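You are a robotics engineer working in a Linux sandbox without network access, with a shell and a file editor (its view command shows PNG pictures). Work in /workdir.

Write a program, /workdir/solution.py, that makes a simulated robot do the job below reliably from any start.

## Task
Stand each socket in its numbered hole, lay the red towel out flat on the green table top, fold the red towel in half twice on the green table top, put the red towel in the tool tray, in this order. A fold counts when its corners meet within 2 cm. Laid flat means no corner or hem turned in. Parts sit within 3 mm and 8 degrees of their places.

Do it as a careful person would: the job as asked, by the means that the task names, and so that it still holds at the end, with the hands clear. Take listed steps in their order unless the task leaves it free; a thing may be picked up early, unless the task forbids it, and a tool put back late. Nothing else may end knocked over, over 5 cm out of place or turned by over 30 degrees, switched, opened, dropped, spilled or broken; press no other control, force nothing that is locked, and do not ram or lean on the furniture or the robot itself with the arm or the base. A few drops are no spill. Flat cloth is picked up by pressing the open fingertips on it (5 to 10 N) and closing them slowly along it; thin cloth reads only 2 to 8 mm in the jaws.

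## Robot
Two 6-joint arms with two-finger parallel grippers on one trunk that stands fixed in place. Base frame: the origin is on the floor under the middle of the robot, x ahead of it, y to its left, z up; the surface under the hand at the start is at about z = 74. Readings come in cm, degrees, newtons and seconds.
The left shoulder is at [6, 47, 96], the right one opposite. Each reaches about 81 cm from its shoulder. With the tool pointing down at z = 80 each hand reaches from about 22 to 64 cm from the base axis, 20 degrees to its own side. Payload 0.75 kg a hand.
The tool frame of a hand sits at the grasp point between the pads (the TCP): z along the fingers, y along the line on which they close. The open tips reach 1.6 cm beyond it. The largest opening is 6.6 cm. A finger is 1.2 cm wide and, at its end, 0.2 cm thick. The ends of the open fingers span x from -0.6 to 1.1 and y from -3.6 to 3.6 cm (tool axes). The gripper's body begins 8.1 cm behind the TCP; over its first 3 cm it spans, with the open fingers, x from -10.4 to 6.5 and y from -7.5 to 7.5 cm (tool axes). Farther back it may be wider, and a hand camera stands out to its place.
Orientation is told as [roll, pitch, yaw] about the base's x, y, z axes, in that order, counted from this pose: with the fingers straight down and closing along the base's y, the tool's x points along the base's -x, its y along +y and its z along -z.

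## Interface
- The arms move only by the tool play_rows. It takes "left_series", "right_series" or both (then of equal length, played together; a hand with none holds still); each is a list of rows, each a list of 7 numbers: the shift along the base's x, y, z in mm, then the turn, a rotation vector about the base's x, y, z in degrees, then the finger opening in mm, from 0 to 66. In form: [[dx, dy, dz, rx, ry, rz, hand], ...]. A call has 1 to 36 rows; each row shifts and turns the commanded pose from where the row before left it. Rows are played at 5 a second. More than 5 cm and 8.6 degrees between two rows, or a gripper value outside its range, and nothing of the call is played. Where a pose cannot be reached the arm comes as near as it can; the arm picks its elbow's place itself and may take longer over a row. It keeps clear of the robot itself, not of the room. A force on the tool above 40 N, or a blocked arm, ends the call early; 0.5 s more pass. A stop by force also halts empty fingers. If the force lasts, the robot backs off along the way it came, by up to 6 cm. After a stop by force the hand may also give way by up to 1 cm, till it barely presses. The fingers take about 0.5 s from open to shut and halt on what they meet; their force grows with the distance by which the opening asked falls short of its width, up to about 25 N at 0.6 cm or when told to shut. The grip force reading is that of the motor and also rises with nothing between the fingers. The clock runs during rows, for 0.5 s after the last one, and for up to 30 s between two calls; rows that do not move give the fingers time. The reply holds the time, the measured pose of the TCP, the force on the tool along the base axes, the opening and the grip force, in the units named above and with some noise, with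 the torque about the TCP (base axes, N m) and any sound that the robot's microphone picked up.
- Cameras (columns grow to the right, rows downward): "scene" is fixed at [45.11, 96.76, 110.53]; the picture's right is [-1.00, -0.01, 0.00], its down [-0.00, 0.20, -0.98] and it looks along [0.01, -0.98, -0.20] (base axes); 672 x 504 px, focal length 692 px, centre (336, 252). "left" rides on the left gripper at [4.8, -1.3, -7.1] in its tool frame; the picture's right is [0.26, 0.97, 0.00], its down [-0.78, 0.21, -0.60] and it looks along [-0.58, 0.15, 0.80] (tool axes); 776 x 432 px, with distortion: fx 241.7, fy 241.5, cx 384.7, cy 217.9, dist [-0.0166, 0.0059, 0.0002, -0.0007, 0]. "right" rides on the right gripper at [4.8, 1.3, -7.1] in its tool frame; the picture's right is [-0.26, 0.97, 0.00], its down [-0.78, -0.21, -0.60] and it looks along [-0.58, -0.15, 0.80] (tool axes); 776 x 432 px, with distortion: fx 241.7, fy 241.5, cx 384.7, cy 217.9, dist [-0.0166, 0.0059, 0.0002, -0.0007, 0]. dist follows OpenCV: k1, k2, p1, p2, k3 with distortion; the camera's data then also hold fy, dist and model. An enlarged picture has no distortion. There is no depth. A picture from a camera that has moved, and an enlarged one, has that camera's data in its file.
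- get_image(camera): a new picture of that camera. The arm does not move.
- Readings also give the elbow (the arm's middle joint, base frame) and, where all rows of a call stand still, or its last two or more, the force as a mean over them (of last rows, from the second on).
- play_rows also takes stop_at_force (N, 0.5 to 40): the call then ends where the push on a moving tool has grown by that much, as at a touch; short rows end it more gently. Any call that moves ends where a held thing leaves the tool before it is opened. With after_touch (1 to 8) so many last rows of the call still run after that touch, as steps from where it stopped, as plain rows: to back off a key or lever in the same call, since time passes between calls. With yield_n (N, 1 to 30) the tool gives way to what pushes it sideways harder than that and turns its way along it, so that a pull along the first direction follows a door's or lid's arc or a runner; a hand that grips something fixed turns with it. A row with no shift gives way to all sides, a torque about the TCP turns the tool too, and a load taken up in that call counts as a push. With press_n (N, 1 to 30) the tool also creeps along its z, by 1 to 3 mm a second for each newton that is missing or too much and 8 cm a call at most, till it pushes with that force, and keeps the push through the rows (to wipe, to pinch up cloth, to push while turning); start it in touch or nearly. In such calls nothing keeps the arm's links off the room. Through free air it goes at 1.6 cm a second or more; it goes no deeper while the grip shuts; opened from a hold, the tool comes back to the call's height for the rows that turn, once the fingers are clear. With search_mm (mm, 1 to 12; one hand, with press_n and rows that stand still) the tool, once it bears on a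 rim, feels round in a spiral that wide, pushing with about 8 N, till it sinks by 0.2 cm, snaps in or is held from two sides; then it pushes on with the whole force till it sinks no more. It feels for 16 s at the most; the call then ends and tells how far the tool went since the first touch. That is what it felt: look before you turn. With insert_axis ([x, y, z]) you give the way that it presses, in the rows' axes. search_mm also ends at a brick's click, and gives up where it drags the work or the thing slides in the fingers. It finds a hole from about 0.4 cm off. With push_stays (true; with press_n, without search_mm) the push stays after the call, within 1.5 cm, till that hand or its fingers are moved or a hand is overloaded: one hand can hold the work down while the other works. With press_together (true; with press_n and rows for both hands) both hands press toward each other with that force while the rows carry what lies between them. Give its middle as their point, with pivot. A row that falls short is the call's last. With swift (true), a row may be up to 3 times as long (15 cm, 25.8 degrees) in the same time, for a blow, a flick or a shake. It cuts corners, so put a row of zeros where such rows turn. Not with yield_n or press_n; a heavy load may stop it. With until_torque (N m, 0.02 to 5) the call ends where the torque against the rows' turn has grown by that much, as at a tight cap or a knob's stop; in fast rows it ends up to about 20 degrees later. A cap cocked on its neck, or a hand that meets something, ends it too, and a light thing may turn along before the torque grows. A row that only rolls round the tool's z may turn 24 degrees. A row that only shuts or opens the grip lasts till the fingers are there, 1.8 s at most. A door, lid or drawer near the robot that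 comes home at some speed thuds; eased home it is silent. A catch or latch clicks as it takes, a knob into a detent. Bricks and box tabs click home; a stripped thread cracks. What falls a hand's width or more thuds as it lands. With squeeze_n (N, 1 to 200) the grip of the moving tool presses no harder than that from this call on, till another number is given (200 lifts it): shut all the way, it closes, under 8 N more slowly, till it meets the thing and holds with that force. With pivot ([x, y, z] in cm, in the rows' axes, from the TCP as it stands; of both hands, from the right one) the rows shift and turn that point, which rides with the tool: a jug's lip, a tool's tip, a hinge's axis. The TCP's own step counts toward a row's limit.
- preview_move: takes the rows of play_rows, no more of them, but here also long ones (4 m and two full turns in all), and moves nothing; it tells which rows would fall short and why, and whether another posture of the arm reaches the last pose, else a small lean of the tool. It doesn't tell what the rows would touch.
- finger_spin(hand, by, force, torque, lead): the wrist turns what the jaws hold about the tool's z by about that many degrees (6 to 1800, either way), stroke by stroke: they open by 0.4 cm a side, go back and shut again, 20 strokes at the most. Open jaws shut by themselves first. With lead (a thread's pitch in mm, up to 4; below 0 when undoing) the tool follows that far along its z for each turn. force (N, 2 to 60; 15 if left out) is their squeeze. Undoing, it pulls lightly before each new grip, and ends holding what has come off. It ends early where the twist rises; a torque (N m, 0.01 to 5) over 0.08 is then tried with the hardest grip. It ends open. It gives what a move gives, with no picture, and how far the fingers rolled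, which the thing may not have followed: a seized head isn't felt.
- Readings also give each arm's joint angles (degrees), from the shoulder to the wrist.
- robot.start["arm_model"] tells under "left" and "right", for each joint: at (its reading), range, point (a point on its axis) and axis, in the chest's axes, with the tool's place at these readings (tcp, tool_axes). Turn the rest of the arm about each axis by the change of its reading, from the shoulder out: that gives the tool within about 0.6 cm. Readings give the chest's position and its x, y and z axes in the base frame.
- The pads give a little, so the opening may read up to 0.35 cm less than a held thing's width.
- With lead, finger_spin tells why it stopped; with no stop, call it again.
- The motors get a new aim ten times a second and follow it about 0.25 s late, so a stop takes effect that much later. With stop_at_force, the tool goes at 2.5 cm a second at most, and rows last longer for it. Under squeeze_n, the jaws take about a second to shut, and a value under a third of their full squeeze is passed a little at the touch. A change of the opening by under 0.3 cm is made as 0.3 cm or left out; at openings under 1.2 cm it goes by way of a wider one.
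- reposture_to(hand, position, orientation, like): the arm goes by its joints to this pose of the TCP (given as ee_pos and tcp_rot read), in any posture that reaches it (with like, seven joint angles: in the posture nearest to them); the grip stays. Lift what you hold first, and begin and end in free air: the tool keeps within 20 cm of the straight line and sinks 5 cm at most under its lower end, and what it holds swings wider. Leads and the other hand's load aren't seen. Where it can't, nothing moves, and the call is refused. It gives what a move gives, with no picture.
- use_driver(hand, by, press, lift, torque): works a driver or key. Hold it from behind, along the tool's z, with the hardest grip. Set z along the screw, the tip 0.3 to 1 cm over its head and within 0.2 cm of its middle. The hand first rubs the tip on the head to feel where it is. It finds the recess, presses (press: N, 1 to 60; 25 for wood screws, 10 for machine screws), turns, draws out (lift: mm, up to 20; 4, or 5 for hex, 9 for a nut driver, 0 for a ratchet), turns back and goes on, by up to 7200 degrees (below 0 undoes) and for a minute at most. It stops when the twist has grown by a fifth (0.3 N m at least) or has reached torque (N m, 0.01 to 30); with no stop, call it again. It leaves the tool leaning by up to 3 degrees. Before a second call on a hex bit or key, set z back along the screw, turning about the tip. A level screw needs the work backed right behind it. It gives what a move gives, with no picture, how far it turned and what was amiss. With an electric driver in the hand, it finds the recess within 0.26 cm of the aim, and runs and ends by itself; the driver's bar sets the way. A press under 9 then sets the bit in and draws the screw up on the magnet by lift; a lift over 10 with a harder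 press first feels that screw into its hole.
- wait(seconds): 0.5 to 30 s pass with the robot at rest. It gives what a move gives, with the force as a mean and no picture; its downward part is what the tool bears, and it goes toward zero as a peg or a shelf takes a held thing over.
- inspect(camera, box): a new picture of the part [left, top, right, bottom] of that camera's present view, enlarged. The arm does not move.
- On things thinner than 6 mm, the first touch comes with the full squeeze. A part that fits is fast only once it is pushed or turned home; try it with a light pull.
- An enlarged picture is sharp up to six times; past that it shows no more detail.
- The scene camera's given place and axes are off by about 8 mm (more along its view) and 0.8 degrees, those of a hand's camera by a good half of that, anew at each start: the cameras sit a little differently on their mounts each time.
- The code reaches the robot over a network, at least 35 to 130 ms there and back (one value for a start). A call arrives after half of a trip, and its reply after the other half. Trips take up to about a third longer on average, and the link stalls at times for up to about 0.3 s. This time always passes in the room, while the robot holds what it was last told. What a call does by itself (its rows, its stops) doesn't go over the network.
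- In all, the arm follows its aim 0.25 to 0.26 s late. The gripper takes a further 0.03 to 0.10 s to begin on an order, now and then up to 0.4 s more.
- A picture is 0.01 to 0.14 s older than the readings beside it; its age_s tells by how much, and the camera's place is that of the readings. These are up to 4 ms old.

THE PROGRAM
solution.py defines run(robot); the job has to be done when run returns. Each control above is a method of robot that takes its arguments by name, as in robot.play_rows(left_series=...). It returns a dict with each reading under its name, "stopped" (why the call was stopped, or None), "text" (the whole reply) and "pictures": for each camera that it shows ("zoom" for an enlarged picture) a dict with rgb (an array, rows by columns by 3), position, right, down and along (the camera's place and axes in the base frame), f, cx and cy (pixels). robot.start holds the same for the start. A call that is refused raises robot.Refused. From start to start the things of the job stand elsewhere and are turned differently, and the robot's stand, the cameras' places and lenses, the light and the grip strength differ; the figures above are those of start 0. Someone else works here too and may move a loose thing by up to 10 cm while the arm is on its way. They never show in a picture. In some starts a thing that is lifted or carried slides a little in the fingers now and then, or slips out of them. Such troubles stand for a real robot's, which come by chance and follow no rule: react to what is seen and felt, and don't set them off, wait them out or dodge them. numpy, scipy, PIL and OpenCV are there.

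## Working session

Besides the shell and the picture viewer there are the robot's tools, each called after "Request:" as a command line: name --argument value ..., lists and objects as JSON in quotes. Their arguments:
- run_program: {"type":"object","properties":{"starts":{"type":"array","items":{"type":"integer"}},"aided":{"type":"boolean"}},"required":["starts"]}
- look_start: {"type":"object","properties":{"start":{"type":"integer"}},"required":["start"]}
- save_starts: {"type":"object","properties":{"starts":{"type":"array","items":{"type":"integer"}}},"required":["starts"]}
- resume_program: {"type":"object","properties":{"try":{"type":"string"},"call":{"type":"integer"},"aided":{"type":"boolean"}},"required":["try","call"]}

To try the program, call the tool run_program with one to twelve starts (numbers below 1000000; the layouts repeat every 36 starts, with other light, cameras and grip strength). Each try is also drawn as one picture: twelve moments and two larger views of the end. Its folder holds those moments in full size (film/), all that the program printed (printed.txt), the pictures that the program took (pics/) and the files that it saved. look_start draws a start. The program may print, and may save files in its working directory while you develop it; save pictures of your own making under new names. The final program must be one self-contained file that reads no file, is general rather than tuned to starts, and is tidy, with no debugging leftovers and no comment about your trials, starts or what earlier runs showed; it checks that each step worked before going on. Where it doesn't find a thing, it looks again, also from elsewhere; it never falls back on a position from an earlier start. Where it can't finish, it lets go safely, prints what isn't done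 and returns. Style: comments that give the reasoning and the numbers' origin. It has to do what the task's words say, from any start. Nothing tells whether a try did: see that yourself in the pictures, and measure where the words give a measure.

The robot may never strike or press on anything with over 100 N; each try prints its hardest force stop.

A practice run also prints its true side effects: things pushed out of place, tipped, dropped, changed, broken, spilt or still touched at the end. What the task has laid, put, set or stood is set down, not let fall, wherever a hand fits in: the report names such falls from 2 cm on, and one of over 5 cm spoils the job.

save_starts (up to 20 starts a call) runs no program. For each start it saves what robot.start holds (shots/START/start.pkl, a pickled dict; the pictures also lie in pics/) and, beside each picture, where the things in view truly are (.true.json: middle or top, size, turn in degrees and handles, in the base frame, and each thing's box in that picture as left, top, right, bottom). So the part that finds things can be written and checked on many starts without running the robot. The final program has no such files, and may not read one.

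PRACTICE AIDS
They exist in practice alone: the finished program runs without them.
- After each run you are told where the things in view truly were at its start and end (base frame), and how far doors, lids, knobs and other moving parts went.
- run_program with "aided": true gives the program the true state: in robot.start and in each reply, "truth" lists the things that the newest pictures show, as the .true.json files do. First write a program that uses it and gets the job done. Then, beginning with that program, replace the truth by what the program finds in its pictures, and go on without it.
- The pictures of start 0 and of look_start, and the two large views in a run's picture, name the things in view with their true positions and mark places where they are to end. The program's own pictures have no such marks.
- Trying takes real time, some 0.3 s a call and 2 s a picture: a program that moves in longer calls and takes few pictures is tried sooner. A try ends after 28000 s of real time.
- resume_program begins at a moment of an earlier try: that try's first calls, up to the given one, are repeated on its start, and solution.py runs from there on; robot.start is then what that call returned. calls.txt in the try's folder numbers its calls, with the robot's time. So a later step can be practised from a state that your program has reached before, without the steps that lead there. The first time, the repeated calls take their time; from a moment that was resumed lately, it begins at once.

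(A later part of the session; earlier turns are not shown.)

```bash
cd /workdir/dev && cat p3_sockets.py
```

```text
from p2_vision import *  # dev


# ---------------------------------------------------------------------------- the first look round

def looking(arm, place, tilt=0, roll=0):
    """A pose that leans out from the shoulder by tilt and is rolled about the fingers (degrees).
    The camera looks 36 degrees ahead of the fingers, so at a tilt of -25 it sees almost straight down."""
    place = np.array(place, float)
    return place, hand_axes(arm.radial(place), tilt * DEG) @ about_z(roll * DEG)


def survey(rig):
    """Look over the table with both hands and calibrate them; gives the right hand's views.
    The poses differ in reach, tilt and roll, so that the error of every joint shows."""
    tour = [(((38, 14, 95), -20, 0), ((45, -46, 95), -25, 0)),
            (((50, 18, 90), 15, 50), ((38, -44, 93), -15, -30)),
            (((42, 22, 88), -15, -50), ((55, -47, 95), -20, 0)),
            (((55, 22, 87), 20, 0), ((66, -44, 90), 20, 25)),
            (((46, 20, 90), 0, 0), ((52, -24, 90), 15, -55)),
            (((34, 30, 96), -10, 0), ((42, -2, 88), 5, 40))]
    calibration = Calibration(rig)
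    for shift in ((0, 0, 0), (-2, 3, 3)):
        views = []
        for stops in tour:
            rig.move({arm: [looking(arm, np.add(place, shift), *turns)] for arm, (place, *turns) in zip(rig.arms, stops)}, rest=2)
            views += [rig.look(arm) for arm in rig.arms]
        for view in views:
            calibration.add(view)
        # A sound fit leaves half a pixel, and links every view to a few others.
        miss = calibration.solve()
        note('calibration', miss, len(calibration.links), *[a.errors for a in rig.arms])  # dev
        keep('errors', [a.errors for a in rig.arms])  # dev
        if miss < 1.5 and len(calibration.links) >= 12:
            rig.wall, rig.front = find_wall(views[1::2]), find_front(views)
            note('wall', rig.wall, rig.front)  # dev
            return views[1::2]
    raise Trouble("the pictures of the table do not fit together")


def look_from(rig, stops):
    """The right hand's views from these places, each with a tilt and a roll; the jaws stay as they are."""
    views = []
    for place, tilt, roll in stops:
        place = at_height(np.maximum(place[:2], [30, rig.wall + 13]), place[2])
        rig.travel(rig.right, looking(rig.right, place, tilt, roll), rest=2)
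        views.append(rig.look(rig.right))
    return views


def tray_views(rig, tray):
    """Three views of where the tray was last seen, or else of the table's right end."""
    middle = np.array([42, rig.wall + 17]) if tray is None else tray[:2]
    rig.jaws({rig.right: [FULL_OPEN]})
    return look_from(rig, [(at_height(middle + shift, 93), tilt, roll)
                           for shift, tilt, roll in (((6, 2), -25, 0), ((-2, 4), -15, -25), ((9, -3), -20, 20))])


# ---------------------------------------------------------------------------- the sockets

TILTS = np.array([15, 20, 25, 30, 35, 40]) * DEG     # beyond 40 the camera comes down on the sockets
HEADINGS = np.arange(-90, 91, 10) * DEG
# The fingers cross a socket's axis 0.6 below its top and end 0.8 beyond it. That leaves them
# half a cm over the block when the socket is home.
GRIP_HEIGHT = SOCKET_HEIGHT - 0.6
JAW_PLAY = 2.6              # the jaws come down this much wider than a socket
CARRY_HEIGHT = 81.2         # of a carried socket's foot: the arm may sag by 1.8, and sockets reach to 78.8
EASY_REACH = 66.5           # from the shoulder; with a tilt of 35 degrees this leaves 4 cm in hand
# Where to aim in turn, outward and sideways from a hole's middle. Chamfer and play catch a socket
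# within 0.15, and a picture tells distance worse than direction.
HOLE_AIMS = [(0, 0), (-0.13, 0), (0.13, 0), (0, 0.12), (0, -0.12), (-0.26, 0), (0.26, 0), (0, 0)]
TURN_OVER = np.array([-32, 44]) * DEG       # the tilts at which bracket and camera still clear the tray's rim


def gripping(foot, axes):
    return foot + GRIP_HEIGHT * UP - (TIP - 0.8) * axes[:, 2], axes


def astride(centre, heading, tilt):
    """The pose with the fingertips either side of a socket's centre, and 0.6 beyond it."""
    axes = hand_axes(heading, tilt)
    return centre - (TIP - 0.6) * axes[:, 2], axes


def hooking(place, axes, depth=1.2):
    """The pose with the shut fingertips this deep in a hole, through the middle of its mouth."""
    return at_height(place, BLOCK_TOP) + (depth / -axes[2, 2] - TIP) * axes[:, 2], axes


class Sockets:
    """Stands the sockets in the block, with the right hand. Holes that are out of reach or too
    near the wall are brought nearer: the fingertips, shut in an empty hole, slide the block, and
    slide it back before the last holes are filled."""

    def __init__(self, rig, views):
        self.rig, self.arm = rig, rig.right
        self.empty = list(range(5))
        self.towel = find_red(views, Plan(BENCH_LOW, BENCH_HIGH, 1.0))
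        self.tray, self.standing = None, {}
        self.block = find_block(views[2:5], self.empty)
        self.read_tray(views[:3])
        self.home = None            # where the block is to end
        self.grip = None            # the held socket's foot and axis, in the tool's axes
        self.stood_up = {}          # sockets that had fallen over, with the heading at which they were turned

    # ------------------------------------------------------------ looking

    def in_tray(self, places):
        return self.tray is not None and beyond(self.tray, TRAY_SIZE, places) < 0

    def floor(self, place):
        return TRAY_FLOOR if self.in_tray(place) else TABLE

    def open_ground(self, places):
        """Where a socket may have got to: the tray and the table, but not what the block hides."""
        return ((beyond(self.block, BLOCK_SIZE, places) > 0.7) & (places[..., 0] > self.rig.front + 2.5)
                & (places[..., 1] > self.rig.wall + 1.5))

    def read_tray(self, views, strays=False):
        """Tell the standing sockets apart by their widths; the jaws check this later."""
        tray = find_tray(views)
        self.tray = self.tray if tray is None else tray
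        found = find_sockets(views, lambda place: self.in_tray(place) or (
            strays and self.open_ground(place) and beyond(self.block, BLOCK_SIZE, place) > 2))
        cost = np.array([[(circle[2] + 0.12 - SOCKET_WIDTHS[i]) ** 2 for circle in found] for i in self.empty])
        self.standing = {self.empty[row]: at_height(found[column], self.floor(found[column]))
                         for row, column in zip(*optimize.linear_sum_assignment(cost))}
        note('tray', self.tray, 'standing', self.standing, 'found', *found)  # dev

    def look_at_block(self):
        """Find the block anew: from just short of where it should be, then from farther off. If
        someone has moved it, its home has moved with it."""
        middle = np.array([68, -45]) if self.block is None else self.block[:2]
        out = middle - self.arm.shoulder[:2]
        near = self.arm.shoulder[:2] + unit(out) * min(norm(out) - 7, 61)
        views = []
        if self.grip is None:
            self.rig.jaws({self.arm: [FULL_OPEN]})
        for stops in ([(at_height(near, 90), 15, 0)],
                      [(at_height(near + [-5, 7], 93), 0, -20), (at_height(near + [-5, -7], 93), 0, 20)],
                      [((52, -22, 93), 0, -30), ((50, -48, 96), -15, 0)]):
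            views += look_from(self.rig, stops)
            block = find_block(views, self.empty, self.block)
            if block is not None:
                self.block = block
                return
        raise Trouble("the socket block was not found")

    def follow_block(self):
        """Find a block that is not where it was left. Someone has moved it, and so its home."""
        before = self.block
        self.look_at_block()
        if norm(self.block[:2] - before[:2]) > 2:
            self.home = self.home + self.block[:2] - before[:2]

    # ------------------------------------------------------------ what the arm can reach

    def headings(self, foot, tilt):
        """The headings at which a socket standing here can be held and lifted, the best first."""
        def ease(heading):
            axes = hand_axes(heading, tilt)
            return self.rig.fits(self.arm, gripping(foot, axes), gripping(at_height(foot, CARRY_HEIGHT), axes))

        eases = {heading: ease(heading) for heading in HEADINGS}
        return sorted((heading for heading in HEADINGS if eases[heading] > 0),
                      key=lambda heading: 0.05 * abs(heading - self.arm.radial(foot)) - min(eases[heading], 8 * DEG))

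    def seat(self, index, shift=0):
        return at_height(placed(self.block, HOLES[index]) + shift, BLOCK_TOP - HOLE_DEPTH)

    def reaches(self, index, shift=0, tilts=TILTS[:-1]):
        return any(self.headings(self.seat(index, shift), tilt) for tilt in tilts[::-1])

    def choose_grip(self, index):
        """Axes for picking up and for setting down. They share their tilt, so the socket arrives
        upright; the least tilt that will do gives the camera the best view of the hole."""
        foot, seat = self.standing[index], self.seat(index)

        def crowding(heading):
            fingers = hand_points(gripping(foot, hand_axes(heading, tilt)), SOCKET_WIDTHS[index] + JAW_PLAY)
            return max(1 - self.room(fingers, apart_from=index), 0)

        for tilt in TILTS:
            for there, here in itertools.product(self.headings(seat, tilt)[:3], sorted(self.headings(foot, tilt), key=crowding)):
                start, goal = (gripping(at_height(place, CARRY_HEIGHT), hand_axes(heading, tilt))
                               for place, heading in ((foot, here), (seat, there)))
                if min(self.arm.margin(pose) for pose in self.rig.way(start, goal, 0)) > 0:
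                    return start[1], goal[1]
        return None

    # ------------------------------------------------------------ sliding the block

    def clearance(self, shift):
        """The gaps that the shifted block leaves to wall and tray, and the area of towel in its way."""
        block = self.block + np.r_[shift, np.zeros(4)]
        edge = placed(block, border(BLOCK_SIZE, 2.0))
        return (edge[:, 1].min() - self.rig.wall, beyond(self.tray, TRAY_SIZE, edge).min(),
                (beyond(block, BLOCK_SIZE, self.towel) < 0).sum())

    def fetching_shift(self, holes):
        """The shift that brings these holes within easy reach. The block stays off the wall. Only
        where it must, it pushes the towel aside, or nudges the tray by up to 3 of the 5 cm allowed."""
        least, best = min(1.0, self.clearance(np.zeros(2))[0] - 0.05), (np.inf, None)
        for step in ring(1.0, 24):
            for shift in np.arange(17)[:, None] * step:
                gap, tray_gap, cloth = self.clearance(shift)
                if gap < least or tray_gap < -3:
                    break
                places = placed(self.block, HOLES[holes]) + shift
                far = norm(places - self.arm.shoulder[:2]).max() - EASY_REACH
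                cost = (max(far, 0) + 2 * max(far - 3, 0) + max(self.rig.wall + 8 - places[:, 1].min(), 0)
                        + 1.5 * max(1.5 - tray_gap, 0) + 0.6 * np.sqrt(cloth) + 0.1 * norm(shift))
                best = min(best, (cost, shift), key=lambda choice: choice[0])
        return best[1]

    def hook_path(self, index, shift):
        """Places and axes for sliding the block by a hole, each with the least tilt that reaches.
        The fingertips cross half the hole before they draw the block along."""
        way = shift + (HOLE_WIDTHS[index] / 2 - 0.7) * unit(shift)
        places = placed(self.block, HOLES[index]) + np.linspace(0, 1, 2 + int(norm(shift) / 5))[:, None] * way
        for swing in np.array([0, -20, -40]) * DEG:
            heading = self.arm.radial(places[0]) + swing
            axes = [next((hand_axes(heading, tilt) for tilt in np.r_[TILTS, 45 * DEG] if self.rig.fits(
                self.arm, *[hooking(place, hand_axes(heading, tilt), depth) for depth in (1.2, -3.5)]) > 0), None)
                for place in places]
            if all(each is not None for each in axes):
                return places, axes
        return None

    def slide_block(self, shift):
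        """Slide the block, and look where it has got to. It turns least if the hole lies on the line
        of the slide, and ahead of the centre of its weight."""
        rig, arm = self.rig, self.arm
        # The widest socket weighs about as much as the block.
        weights = np.array([(width / SOCKET_WIDTHS[-1]) ** 2 * (i not in self.empty) for i, width in enumerate(SOCKET_WIDTHS)])
        centre = placed(self.block, weights @ HOLES / (1 + weights.sum()))

        def lever(index):
            along, across = own(np.r_[centre, bearing(shift)], placed(self.block, HOLES[index]))
            return abs(across) - 0.3 * along

        for index in sorted(self.empty, key=lever):
            path = self.hook_path(index, shift)
            if path is not None:
                break
        else:
            return False
        places, axes = path
        note('slide', index, shift, 'from', self.block, 'tilts', [int(np.arccos(-a[2, 2]) / DEG + .5) for a in axes])  # dev
        rig.travel(arm, hooking(places[0], axes[0], -3.5), opening=0.0, rest=1)
        seen, length = refine_block(rig.look(arm), self.block, self.empty)
        note('slide look', seen, length)  # dev
        if length < 15:
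            self.follow_block()
            return True
        places = places + placed(seen, HOLES[index]) - places[0]
        rig.go(arm, hooking(places[0], axes[0], -1.0), speed=6)
        rig.go(arm, hooking(places[0], axes[0]), speed=3)
        note('hooked', arm.tip(), hooking(places[0], axes[0])[0] - arm.pose()[0])  # dev
        if arm.tip()[2] < seen[3] - 0.5:
            for place, turned in zip(places[1:], axes[1:]):
                rig.go(arm, hooking(place, turned), speed=5)
                note('slid', arm.tip(), hooking(place, turned)[0] - arm.pose()[0], arm.force)  # dev
            self.block = seen + np.r_[shift, np.zeros(4)]
        self.withdraw(5)
        self.look_at_block()
        note('slid to', self.block)  # dev
        return True

    def slide_home(self):
        """Slide the block back to within 1.5 cm, or as far as its empty holes stay within reach."""
        way = self.home - self.block[:2]
        for shift in np.arange(norm(way) - 1.5, 1, -0.4)[:, None] * unit(way):
            if all(self.reaches(index, shift) for index in self.empty) and self.slide_block(shift):
                return True
        return False

    def withdraw(self, distance):
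        place, axes = self.arm.pose()
        self.rig.go(self.arm, (place + distance * unit(UP - axes[:, 2]), axes), speed=8)

    # ------------------------------------------------------------ one socket

    def holding(self, index):
        """The pads give, so the jaws read a mm less than the socket's width."""
        return abs(self.arm.opening + 0.1 - SOCKET_WIDTHS[index]) < 0.3
< truncated lines 287-347 >
...none, or the socket sits askew."""
        same, slid = (refine_socket(view, *self.held(), SOCKET_WIDTHS[index], np.array(spread))
                      for spread in ([0.05, 0.05, 0.05, 0.008], [0.3, 0.3, 0.4, 0.1]))
        note('check grip', same[0] - self.held()[0], same[2], slid[0] - self.held()[0], slid[1], slid[2])  # dev
        foot, axis, share = slid if slid[2] > same[2] + 0.08 else same
        self.note_grip(foot, axis)
        return share > 0.45

    def from_hole(self, index):
        return self.held()[0] - block_points(self.block, HOLES[index])

    def over_hole(self, index, axes, height):
        """The pose near axes that holds the socket upright, its foot this high over its hole."""
        axes = turn(np.cross(axes @ self.grip[1], UP)) @ axes
        return block_points(self.block, HOLES[index]) + height * UP - axes @ self.grip[0], axes

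    def steer(self, index, offset, **options):
        """Take the socket's foot to this offset from the mouth of its hole."""
        axes = self.over_hole(index, self.arm.pose()[1], 0)[1]
        target = block_points(self.block, HOLES[index]) + offset
        self.rig.go(self.arm, self.arm.steered(self.grip[0], target, axes), speed=3, **options)
        note('steer', offset, self.from_hole(index), self.arm.force)  # dev

    def enter(self, index, aim):
        """Line the socket up just over its hole and dip it in; True if it has entered.
        The dip is the shoulder's alone: it is on its way down already, so no dead band shows, and
        a socket that lands on the rim stays there, pressed with a few newtons."""
        arm = self.arm
        out = unit(at_height(self.held()[0] - arm.shoulder, 0))
        lean = (arm.shoulder[2] - BLOCK_TOP) / norm(self.held()[0][:2] - arm.shoulder[:2])

        def on_arc(height):
            return (aim[0] + lean * height) * out + aim[1] * np.cross(UP, out) + height * UP

        for height in (0.9, 0.5, 0.4, 0.35, 0.3):
            now = self.from_hole(index)
            if now[2] > max(height, 0.5) + 0.15 or norm(now - on_arc(now[2])) > 0.05:
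                self.steer(index, on_arc(min(height, now[2] - 0.05)))
        self.rig.go(arm, arm.dipped(arm.pose(), self.from_hole(index)[2] + 0.85), speed=2, rest=1)
        note('dip', aim, self.from_hole(index), arm.force)  # dev
        return self.from_hole(index)[2] < -0.35

    def push_home(self, index):
        """Lower an entered socket until it sinks no more, let go and look; True if it is seated."""
        for _ in range(3):
            before = self.from_hole(index)
            self.steer(index, np.r_[before[:2], -HOLE_DEPTH - 0.4], rest=1)
            if not 0.3 - HOLE_DEPTH < self.from_hole(index)[2] < before[2] - 0.1:
                break
        # A socket that jams half way mostly drops home once the jaws no longer bend it sideways.
        if self.from_hole(index)[2] > -0.6:
            return False
        foot, axis = self.held()
        self.let_go(index)
        view = self.rig.look(self.arm)
        seat = at_height(foot, self.block[3] - HOLE_DEPTH)
        down, up = (refine_socket(view, *guess, SOCKET_WIDTHS[index], np.array([0.1, 0.1, 0.1, 0.02]), hidden=HOLE_DEPTH)
                    for guess in ((seat, UP), (foot, axis)))
        foot, axis, share = up if up[2] > down[2] + 0.1 else down
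        note('seated', down[0] - seat, down[2], up[0] - seat, up[1], up[2])  # dev
        if foot[2] < seat[2] + 0.4 and share > 0.42:
            return True
        self.close_on(index, foot, axis)
        return False

    def insert(self, index, axes):
        """Bring the held socket over its hole and lower it in; True once it is seated.
        Socket and hole are measured in the same picture, so the arm's own errors drop out."""
        rig, arm = self.rig, self.arm
        height, level = CARRY_HEIGHT - BLOCK_TOP, self.block[3]
        rig.travel(arm, self.over_hole(index, axes, height), height=0)
        for aim in HOLE_AIMS:
            if not self.holding(index):
                return False
            if self.from_hole(index)[2] > 3:
                rig.go(arm, self.over_hole(index, axes, 2.4), speed=8, rest=1)
            view = rig.look(arm)
            if not self.check_grip(view, index):
                return False
            block, length = refine_block(view, np.r_[self.block[:3], level], self.empty)
            note('over hole', block, length)  # dev
            if length < 15:
                self.follow_block()
                if not self.reaches(index, tilts=TILTS):
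                    return False
                rig.travel(arm, self.over_hole(index, axes, height), height=0)
                continue
            self.block = block
            note('foot', self.from_hole(index))  # dev
            if norm(self.from_hole(index)[:2]) > 0.7:
                rig.go(arm, self.over_hole(index, axes, 1.8), speed=5)
                note('again', self.from_hole(index))  # dev
            if self.enter(index, aim) and self.push_home(index):
                return True
            place, turned = arm.pose()
            rig.go(arm, (place + (2.2 - self.from_hole(index)[2]) * UP, turned), speed=4, rest=1)
        return False

    def place(self, index):
        grips = self.choose_grip(index)
        note('PLACE', index, grips and [int(np.arccos(-a[2, 2]) / DEG + .5) for a in grips], grips and [int(bearing(a[:, 2]) / DEG) for a in grips], 'R', norm(self.seat(index)[:2] - self.arm.shoulder[:2]))  # dev
        if grips is None:
            raise Trouble("no grip takes the %d socket to its hole" % SOCKET_NAMES[index])
        foot = self.standing[index]
        try:
            if self.pick(index, grips[0]) and self.insert(index, grips[1]):
                self.empty.remove(index)
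        finally:
            if index in self.empty: note('NOT PLACED', index, self.arm.opening, TRUTH.get(['thirteen', 'seventeen', 'nineteen', 'twenty-two', 'twenty-seven'][index] + ' millimetre socket'))  # dev
            if self.grip is not None and self.holding(index):
                self.put_back(index, foot, grips[0])
            self.grip = None
            self.withdraw(4.5)

    def put_back(self, index, foot, axes):
        """Stand the held socket where it was taken from."""
        axes = turn(np.cross(axes @ self.grip[1], UP)) @ axes
        place = foot - axes @ self.grip[0]
        self.rig.travel(self.arm, (place + 2.5 * UP, axes), height=place[2] + CARRY_HEIGHT - foot[2])
        self.rig.go(self.arm, (place - 0.2 * UP, axes), speed=3, rest=1)
        self.standing[index] = at_height(self.held()[0], foot[2])
        self.let_go(index)

    # ------------------------------------------------------------ a socket that has fallen over

    def room(self, points, apart_from=None):
        """How far points of the hand stay from the wall, and from sockets and block unless above them."""
        low = points[points[:, 2] < TRAY_FLOOR + SOCKET_HEIGHT + 1.5]
        gaps = [norm(low[:, :2] - foot[:2]).min(initial=9) - SOCKET_WIDTHS[i] / 2 for i, foot in self.standing.items() if i != apart_from]
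        return min(points[:, 1].min() - self.rig.wall, beyond(self.block, BLOCK_SIZE, low).min(initial=9), *gaps)

    def can_turn_over(self, place, heading):
        """Whether there is room to turn a socket over here, off the rim and the towel."""
        poses = (astride(at_height(place, self.floor(place) + height), heading, tilt)
                 for height in (1.3, 4) for tilt in np.linspace(*TURN_OVER, 4))
        return (place[0] > self.rig.front + 5 and abs(beyond(self.tray, TRAY_SIZE, place)) > 3.5
                and norm(self.towel - place[:2]).min(initial=9) > 4
                and all(self.rig.fits(self.arm, pose) > 0 and self.room(hand_points(pose, 5.0)) > 2 for pose in poses))

    def quarter_turn(self, index, place, heading, lying):
        """Turn a socket over by most of a quarter turn; the end that points toward heading goes up.
        It is set down 14 degrees short, on an edge, and rocks on by itself, which moves it by 0.4."""
        rig, arm, width = self.rig, self.arm, SOCKET_WIDTHS[index]
        before, after = np.array([width, SOCKET_HEIGHT])[::1 if lying else -1] / 2
        short = np.pi / 2 - np.ptp(TURN_OVER)
        start = at_height(place, self.floor(place) + before + 0.2)
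        end = at_height(place[:2] + 0.4 * direction(heading), self.floor(place) + after * np.cos(short) + before * np.sin(short) - 0.1)
        rig.go(arm, astride(start + 1.5 * UP, heading, TURN_OVER[0]), speed=8, opening=width + 1.6)
        rig.go(arm, astride(start, heading, TURN_OVER[0]), speed=4)
        rig.settle({arm: astride(start, heading, TURN_OVER[0])}, within=0.25, tries=2)
        rig.jaws({arm: [0.0, 0.0]})
        note('quarter', arm.opening, arm.pose()[0] - astride(start, heading, TURN_OVER[0])[0])  # dev
        if self.holding(index):
            rig.go(arm, *[astride(end + 1.5 * UP, heading, tilt) for tilt in np.linspace(*TURN_OVER, 4)], speed=6)
            rig.go(arm, astride(end, heading, TURN_OVER[1]), speed=3, rest=1)
        self.let_go(index)
        rig.go(arm, *[astride(end + 2.5 * UP, heading, tilt) for tilt in np.linspace(*TURN_OVER, 4)[::-1]], speed=6)

    def turn_over(self, index, place, heading, lyings):
        """Turn a socket by quarter turns; lyings tells for each whether it begins on its side."""
        self.rig.travel(self.arm, astride(at_height(place, TABLE + 7), heading, TURN_OVER[0]))
        for lying in lyings:
            self.quarter_turn(index, place, heading, lying)
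        self.withdraw(4.5)

    def shift_lying(self, index, place, yaw):
        """Lay a lying socket where there is room to turn it over. The jaws take it by its flanks or
        by its ends, whichever keeps the fingers farther from the rim and from other things."""
        rig, arm, width = self.rig, self.arm, SOCKET_WIDTHS[index]
        spots = [(self.tray[:2] + radius * way, arm.radial(place) + swing * DEG)
                 for radius in (3, 6, 9, 16, 19, 23, 28) for swing in (0, -30, 30, -60, 60, -90, 90) for way in ring(1.0, 16)]
        spot = next((spot for spot in spots if self.can_turn_over(*spot)), None)
        centre, choices = at_height(place, self.floor(place) + width / 2 + 0.2), []
        for quarter, tilt in itertools.product(range(4), np.array([0, 15, -15, 30]) * DEG):
            pose, span = astride(centre, yaw + quarter * np.pi / 2, tilt), (width, SOCKET_HEIGHT)[quarter % 2] + 1.2
            points = hand_points(pose, span)
            if spot and rig.fits(arm, pose) > 0:
                rim = np.abs(beyond(self.tray, TRAY_SIZE - 0.3, points[:2])).min()
                choices.append((min(self.room(points), rim, 1.0) - abs(tilt), quarter * np.pi / 2, tilt, span))
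        if not choices:
            raise Trouble("the %d socket has fallen where it cannot be stood up" % SOCKET_NAMES[index])
        _, swing, tilt, span = max(choices)
        # The socket is the same end for end, so the hand takes the nearer of two headings.
        heading = arm.radial(spot[0]) + wrap(2 * (spot[1] + swing - arm.radial(spot[0]))) / 2
        goal = at_height(spot[0], self.floor(spot[0]) + width / 2)
        note('SHIFT', place, yaw, swing, tilt, spot)  # dev
        rig.travel(arm, astride(centre + 2 * UP, yaw + swing, tilt), opening=span)
        rig.go(arm, astride(centre, yaw + swing, tilt), speed=3, rest=1)
        rig.jaws({arm: [0.0, 0.0]})
        if arm.opening > 1.5 and rig.travel(arm, astride(goal + 2 * UP, heading, tilt), height=83, speed=10):
            rig.go(arm, astride(goal, heading, tilt), speed=3, rest=1)
        rig.jaws({arm: [span, span]})
        self.withdraw(4.5)

    def search(self, index, widely):
        """Look for a socket that is not where it was. If it lies on its side, set about standing it up."""
        rig, width = self.rig, SOCKET_WIDTHS[index]
        views = tray_views(rig, self.tray)
        if widely:
            views += look_from(rig, [((60, -52, 92), 0, 0), ((56, -30, 92), -10, 0), ((40, -22, 93), -20, 0)])
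            self.towel = find_red(views, Plan(BENCH_LOW, BENCH_HIGH, 1.0))
        self.read_tray(views, strays=True)
        if index in self.standing or self.tray is None:
            return None
        lying = find_lying(views, width, lambda places: np.all(
            [self.open_ground(places)] + [norm(places - foot[:2]) > SOCKET_WIDTHS[i] / 2 + 0.7 for i, foot in self.standing.items()], 0))
        if lying is None:
            return None
        out = norm(lying[:2] - self.arm.shoulder[:2])
        view, = look_from(rig, [(at_height(self.arm.shoulder[:2] + min(out, 58) * direction(self.arm.radial(lying)), 85),
                                 np.interp(out, [45, 62], [-25, 10]), 0)])
        centre = at_height(lying, self.floor(lying) + width / 2)
        yaw = lying_yaw(view, centre, width)
        note('LYING', lying, yaw, TRUTH.get(['thirteen', 'seventeen', 'nineteen', 'twenty-two', 'twenty-seven'][index] + ' millimetre socket'))  # dev
        for heading in (yaw, yaw + np.pi):
            if self.can_turn_over(centre, heading):
                self.stood_up[index] = heading
                return self.turn_over(index, centre, heading, (True,))
        return self.shift_lying(index, centre, yaw)

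    def run(self):
        if self.block is None:
            self.look_at_block()
        self.home = self.block[:2]
        slides, looks, fetched = 0, 0, False
        for _ in range(36):
            if not self.empty:
                return
            # Farthest first, so that no socket stands between the camera and the next hole.
            order = sorted(self.empty, key=lambda i: -norm(self.seat(i)[:2] - self.arm.shoulder[:2]))
            # The last hole stays empty for sliding the block back.
            awkward = [i for i in order if not self.reaches(i, self.home - self.block[:2])][:len(order) - 1]
            wanted = awkward or order
            # Once the block has been slid, the steepest tilt is better than sliding it to and fro.
            tilts = TILTS if slides else TILTS[:-1]
            if slides < 8 and not awkward and not fetched and norm(self.home - self.block[:2]) > 3 and self.slide_home():
                slides += 1
            elif slides < 8 and not self.reaches(wanted[0], tilts=tilts) and self.fetch(wanted):
                slides, fetched = slides + 1, True
            elif wanted[0] in self.standing:
                self.place(wanted[0])
                fetched = False
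            elif looks < 12:
                self.search(wanted[0], widely=looks > 0)
                looks += 1
            else:
                raise Trouble("the %d socket was not found" % SOCKET_NAMES[wanted[0]])
        raise Trouble("the %d socket does not go in" % SOCKET_NAMES[self.empty[0]])

    def fetch(self, holes):
        shift = self.fetching_shift(holes)
        return norm(shift) > 0.5 and self.slide_block(shift)
```

```bash
cd /workdir/dev && sed -n 285,350p p3_sockets.py; cat e22.py p5_main.py hooks.py mock.py; cat x8.py x9.py
```

```text
        """The pads give, so the jaws read a mm less than the socket's width."""
        return abs(self.arm.opening + 0.1 - SOCKET_WIDTHS[index]) < 0.3

    def held(self):
        place, axes = self.arm.pose()
        return place + axes @ self.grip[0], axes @ self.grip[1]

    def note_grip(self, foot, axis):
        place, axes = self.arm.pose()
        self.grip = axes.T @ (foot - place), axes.T @ axis

    def close_on(self, index, foot, axis):
        """Shut the jaws on a socket and measure how it sits in them."""
        self.rig.jaws({self.arm: [0.0, 0.0]})
        place, axes = self.arm.pose()
        # Shutting has drawn the socket to the middle between the jaws.
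        foot = foot - axes[:, 1] * ((foot + GRIP_HEIGHT * axis - place) @ axes[:, 1])
        foot, axis, share = refine_socket(self.rig.look(self.arm), foot, axis, SOCKET_WIDTHS[index],
                                          np.array([0.12, 0.12, 0.04, 0.008]))
        self.note_grip(foot, axis)
        note('in hand', self.arm.opening, *self.grip, share)  # dev

    def let_go(self, index):
        self.rig.jaws({self.arm: [SOCKET_WIDTHS[index] + 1.4] * 2})
        self.grip = None

    def pick(self, index, axes):
        """Grip a socket and lift it; True if it is in the hand then."""
        rig, arm, width = self.rig, self.arm, SOCKET_WIDTHS[index]
        foot = self.standing.pop(index)
        rig.travel(arm, gripping(foot + 4.5 * UP, axes), opening=width + JAW_PLAY, rest=1)
        view = rig.look(arm)
        tops = [top for top in socket_tops(view, foot[2] + SOCKET_HEIGHT) if norm(top[:2] - foot[:2]) < 1.5]
        note('pick', index, foot, 'seen', *tops)  # dev
        if not tops:
            # A top that merges with the wall or a neighbour is no disc; the whole outline still tells.
            *tops, _, share = refine_socket(view, foot, UP, width, np.array([0.5, 0.5, 0.08, 1e-3]))
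            note('outline', *tops, share)  # dev
            if share < 0.45:
                return False
        foot = at_height(tops[0], foot[2])
        if index in self.stood_up and not shows_hexagon(view, foot + SOCKET_HEIGHT * UP, width):
            self.turn_over(index, foot, self.stood_up.pop(index), (False, True))
            return False
        rig.go(arm, gripping(foot + 1.5 * UP, axes), speed=8)
        rig.go(arm, gripping(foot, axes), speed=4)
        rig.settle({arm: gripping(foot, axes)}, within=0.3, tries=2)
        foot, _, share = refine_socket(rig.look(arm), foot, UP, width, np.array([0.25, 0.25, 0.08, 1e-3]))
        note('at socket', arm.pose()[0] - gripping(foot, axes)[0], share)  # dev
        self.close_on(index, foot, UP)
        gripped = int(np.abs(SOCKET_WIDTHS - 0.1 - arm.opening).argmin())
        if gripped != index or not self.holding(index):
            if self.holding(gripped) and gripped in self.standing:
                self.standing[index], self.standing[gripped] = self.standing[gripped], foot
            self.let_go(max(index, gripped))
            return False
        place, turned = arm.pose()
        rig.go(arm, (place + (CARRY_HEIGHT - foot[2]) * UP, turned), speed=10)
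        return self.holding(index)

    def check_grip(self, view, index):
        """Measure the socket in the hand again; widely, if the picture shows that it has slid.
        A true fit finds over half of the outline. False if there is none, or the socket sits askew."""
        same, slid = (refine_socket(view, *self.held(), SOCKET_WIDTHS[index], np.array(spread))
                      for spread in ([0.05, 0.05, 0.05, 0.008], [0.3, 0.3, 0.4, 0.1]))
        note('check grip', same[0] - self.held()[0], same[2], slid[0] - self.held()[0], slid[1], slid[2])  # dev

LIMIT = 620
whole = run
def job(robot):
    keep('start', robot.start)
    whole(robot)
run = harness(job)
from p4_towel import *  # dev


# ---------------------------------------------------------------------------- the whole job

STEPS = ("stand the sockets in their holes", "lay the towel out flat", "fold the towel twice", "put the towel in the tray")


def work(rig):
    """Do the job, and yield how many of its steps stand done whenever that changes.
    A fold that has gone wrong is opened again, and the towel is begun anew."""
    sockets = Sockets(rig, survey(rig))
    sockets.run()
    note('SOCKETS DONE astray', sockets.home - sockets.block[:2])  # dev
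    towel = Towel(rig, sockets.tray, sockets.block)
    towel.limit = CLOCK[0] + LIMIT  # dev
    yield 1
    towel.look(-14)
    for attempt in itertools.count():
        towel.lay_flat()
        yield 2
        if towel.fold_twice(slack=0.1 * attempt):
            yield 3
            if towel.put_away():
                yield 4
                return
        yield 1


def stand_clear(rig):
    """Set down whatever a hand still holds, open both hands and lift them away."""
    for arm in rig.arms:
        if arm.asked < HOLDS < arm.opening:
            rig.go(arm, shifted(arm.pose(), (TABLE + 1 - arm.tip()[2]) * UP), speed=2.5, stop_at_force=12)
            rig.jaws({arm: [min(arm.opening + 2, FULL_OPEN)] * 2})
    rig.move({arm: [shifted(arm.pose(), max(TABLE + 12 - arm.tip()[2], 0) * UP)] for arm in rig.arms})
    rig.move({arm: arm.by_joints(looking(arm, (36, 30 * arm.side, 102))) for arm in rig.arms},
             openings=dict.fromkeys(rig.arms, FULL_OPEN))


def run(robot):
    rig, done = Rig(robot), 0
    try:
        for done in work(rig):
            pass
        print("Done: the sockets stand in their holes, and the towel lies folded in the tray.")
    except (Trouble, robot.Refused) as trouble:
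        print("Stopped: %s. Not done: %s." % (trouble, "; ".join(STEPS[done:])))
    finally:
        stand_clear(rig)
from p1_core import *  # dev

import pickle, time, os, sys, traceback
np.set_printoptions(precision=2, suppress=True, linewidth=220)
LOG = []; T0 = time.time(); CLOCK = [0.0, 0]; TRUTH = {}
def note(*a):
    a = ['%.2f' % x if isinstance(x, (float, np.floating)) else x for x in a]
    with open('notes.txt', 'a') as f: print('[c%d t%.0f w%.0f]' % (CLOCK[1], CLOCK[0], time.time() - T0), *a, file=f)
class Recorder:
    def __init__(s, robot):
        s.robot = robot; s.start = robot.start; s.Refused = robot.Refused; s.last = robot.start
        LOG.append(('start', {}, robot.start))
        for t in robot.start.get('truth', []): TRUTH[t['name']] = t
    def __getattr__(s, name):
        def call(**k):
            r = getattr(s.robot, name)(**k); CLOCK[1] += 1
            if 't' in r: CLOCK[0] = r['t']
            if 'left_ee_pos' in r: s.last = r
            for t in r.get('truth', []): TRUTH[t['name']] = t
            q = dict(r)
            if r.get('pictures'): q['pictures'] = {c: {d: e for d, e in p.items() if d != 'rgb'} for c, p in r['pictures'].items()}
            LOG.append((name, k, q))
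            if r.get('stopped'): note('STOPPED', r['stopped'])
            for key in r:
                if 'out of reach' in key or 'sound' in key: note('KEY', key, r[key])
            return r
        return call
def tw(tag):
    t = TRUTH.get('red towel')
    if not t: return None
    if tag: note(tag, *[(k, v) if k not in ('own_corners', 'lies_open', 'top_z') else v for k, v in t.items() if k not in ('name', 'box', 'corners', 'centre')])
    return np.array(t['own_corners'])
STATE = {}
def keep(tag, thing):
    STATE[(CLOCK[1], tag)] = pickle.dumps(thing)
def dump():
    pickle.dump(LOG, open('log.pkl', 'wb')); pickle.dump(STATE, open('state.pkl', 'wb'))
def harness(job):
    def run(robot):
        try: job(Recorder(robot))
        except Exception: note(traceback.format_exc()); print(traceback.format_exc()[-600:])
        dump(); print('calls', CLOCK[1], 't', CLOCK[0], 'wall %.0f' % (time.time() - T0))
    return run
def label(place):
    c = tw(None)
    if c is None: return None
    d = np.linalg.norm(c[:, :2] - place, axis=1)
    return int(d.argmin()) if d.min() < 2.5 else None
def meet(tag):
    c = tw(None)
    if c is None: return
    z = c[:, 2]; c = c[:, :2]
    note('MEET', tag, 'a', c[0] - c[1], c[3] - c[2], 'b', c[0] - c[3], c[1] - c[2], 'max', np.linalg.norm(c[:, None] - c, axis=-1).max(), 'z', z)
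from t_out import *
import p4_towel, hooks, sys
np.set_printoptions(precision=1,suppress=True,linewidth=200)
class Rob:
    last={'left_gripper_force':0,'right_gripper_force':0}
    def get_image(s,**k): pass
def mockrig(r,front=26):
    rig=r.rig; rig.front=front; rig.wall=-63.6; rig.robot=Rob(); rig.n=0
    def play(rows,openings,**o):
        for arm in rows:
            aim=rows[arm][-1][1]
            for st,a in rows[arm]:
                assert norm(st[:3])<=50 and norm(st[3:])<=8.6,(arm.name,st)
                if a is not None:
                    m=arm.margin(arm.forward(a[0]+arm.errors[:6]))
                    if m<-3*DEG: print('   margin',arm.name,m/DEG,arm.forward(a[0])[0]); break
            if aim is not None: arm.read,arm.lead=aim
            arm.asked=openings[arm][-1]; arm.opening=max(arm.asked,0.25)
        rig.n+=len(rows[arm])/5+0.6
        g=rig.hand_gap(rig.left.pose(),rig.right.pose())
        if g<2: print('   gap',g)
        return True
    rig.play=play; rig.look=lambda arm: None
    return rig
def wire(*mods):
    for m in mods:
        for k in ('keep','tw','label','CLOCK'): setattr(m,k,getattr(hooks,k))
        m.note=lambda *a: print(*['%.2f'%x if isinstance(x,float) else x for x in a])
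    hooks.note=lambda *a: None
from mock import *
import e17
wire(p4_towel,e17); p4_towel.meet=lambda t:None
r=Run('020_start49')
for front in (24,31):
    rig=mockrig(r,front)
    for a in rig.arms: a.squeeze=25
    t=e17.T(rig,np.array([40,-47,1.57]),np.array([70,-45,1.0,76.6]))
    rig.move({arm: arm.by_joints(reaching_look(arm, (38, arm.side * 15, 105), arm.side * -30)) for arm in rig.arms})
    O=p4_towel.Outline
    O.has_moved=lambda s,v: False
    hooks.TRUTH.update(r.truth[115])
    t.outline=O([r.V[c] for c in (111,112,114,115)])
    class L:
        corners=0
        def __init__(s,*a): pass
        def side(s,f): return np.array([front+4,-19.]),np.array([-1.,0])
    e17.Outline=L; rig.n=0
    t.drape(1.2,6,7); print(rig.n)
from mock import *
import p3_sockets, p2_vision, time
np.set_printoptions(precision=1,suppress=True,linewidth=200)
p3_sockets.note=p2_vision.note=lambda *a:None
for p in sorted(glob.glob('/workdir/runs/02[01]_*'),key=lambda p:int(p[-2:])%36):
    r=Run(os.path.basename(p)); rig=mockrig(r)
    rig.wall,rig.front=[float(x) for x in [l for l in open(p+'/notes.txt') if '] wall' in l][0].split()[-2:]]
    cs=[k for k in sorted(r.V) if r.V[k].arm.name=='right'][:6]
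    s=Sockets(rig,[r.V[k] for k in cs])
    if s.block is None: print(p,'no block'); continue
    s.home=s.block[:2]
    order = sorted(s.empty, key=lambda i: -norm(s.seat(i)[:2] - s.arm.shoulder[:2]))
    awk=[i for i in order if not s.reaches(i)][:4]
    sh=s.fetching_shift(awk) if awk else None
    print(p[-2:],s.block[:3],len(s.standing),awk,sh,None if sh is None else (np.array(s.clearance(sh)),[s.reaches(i,sh) for i in awk]))
```

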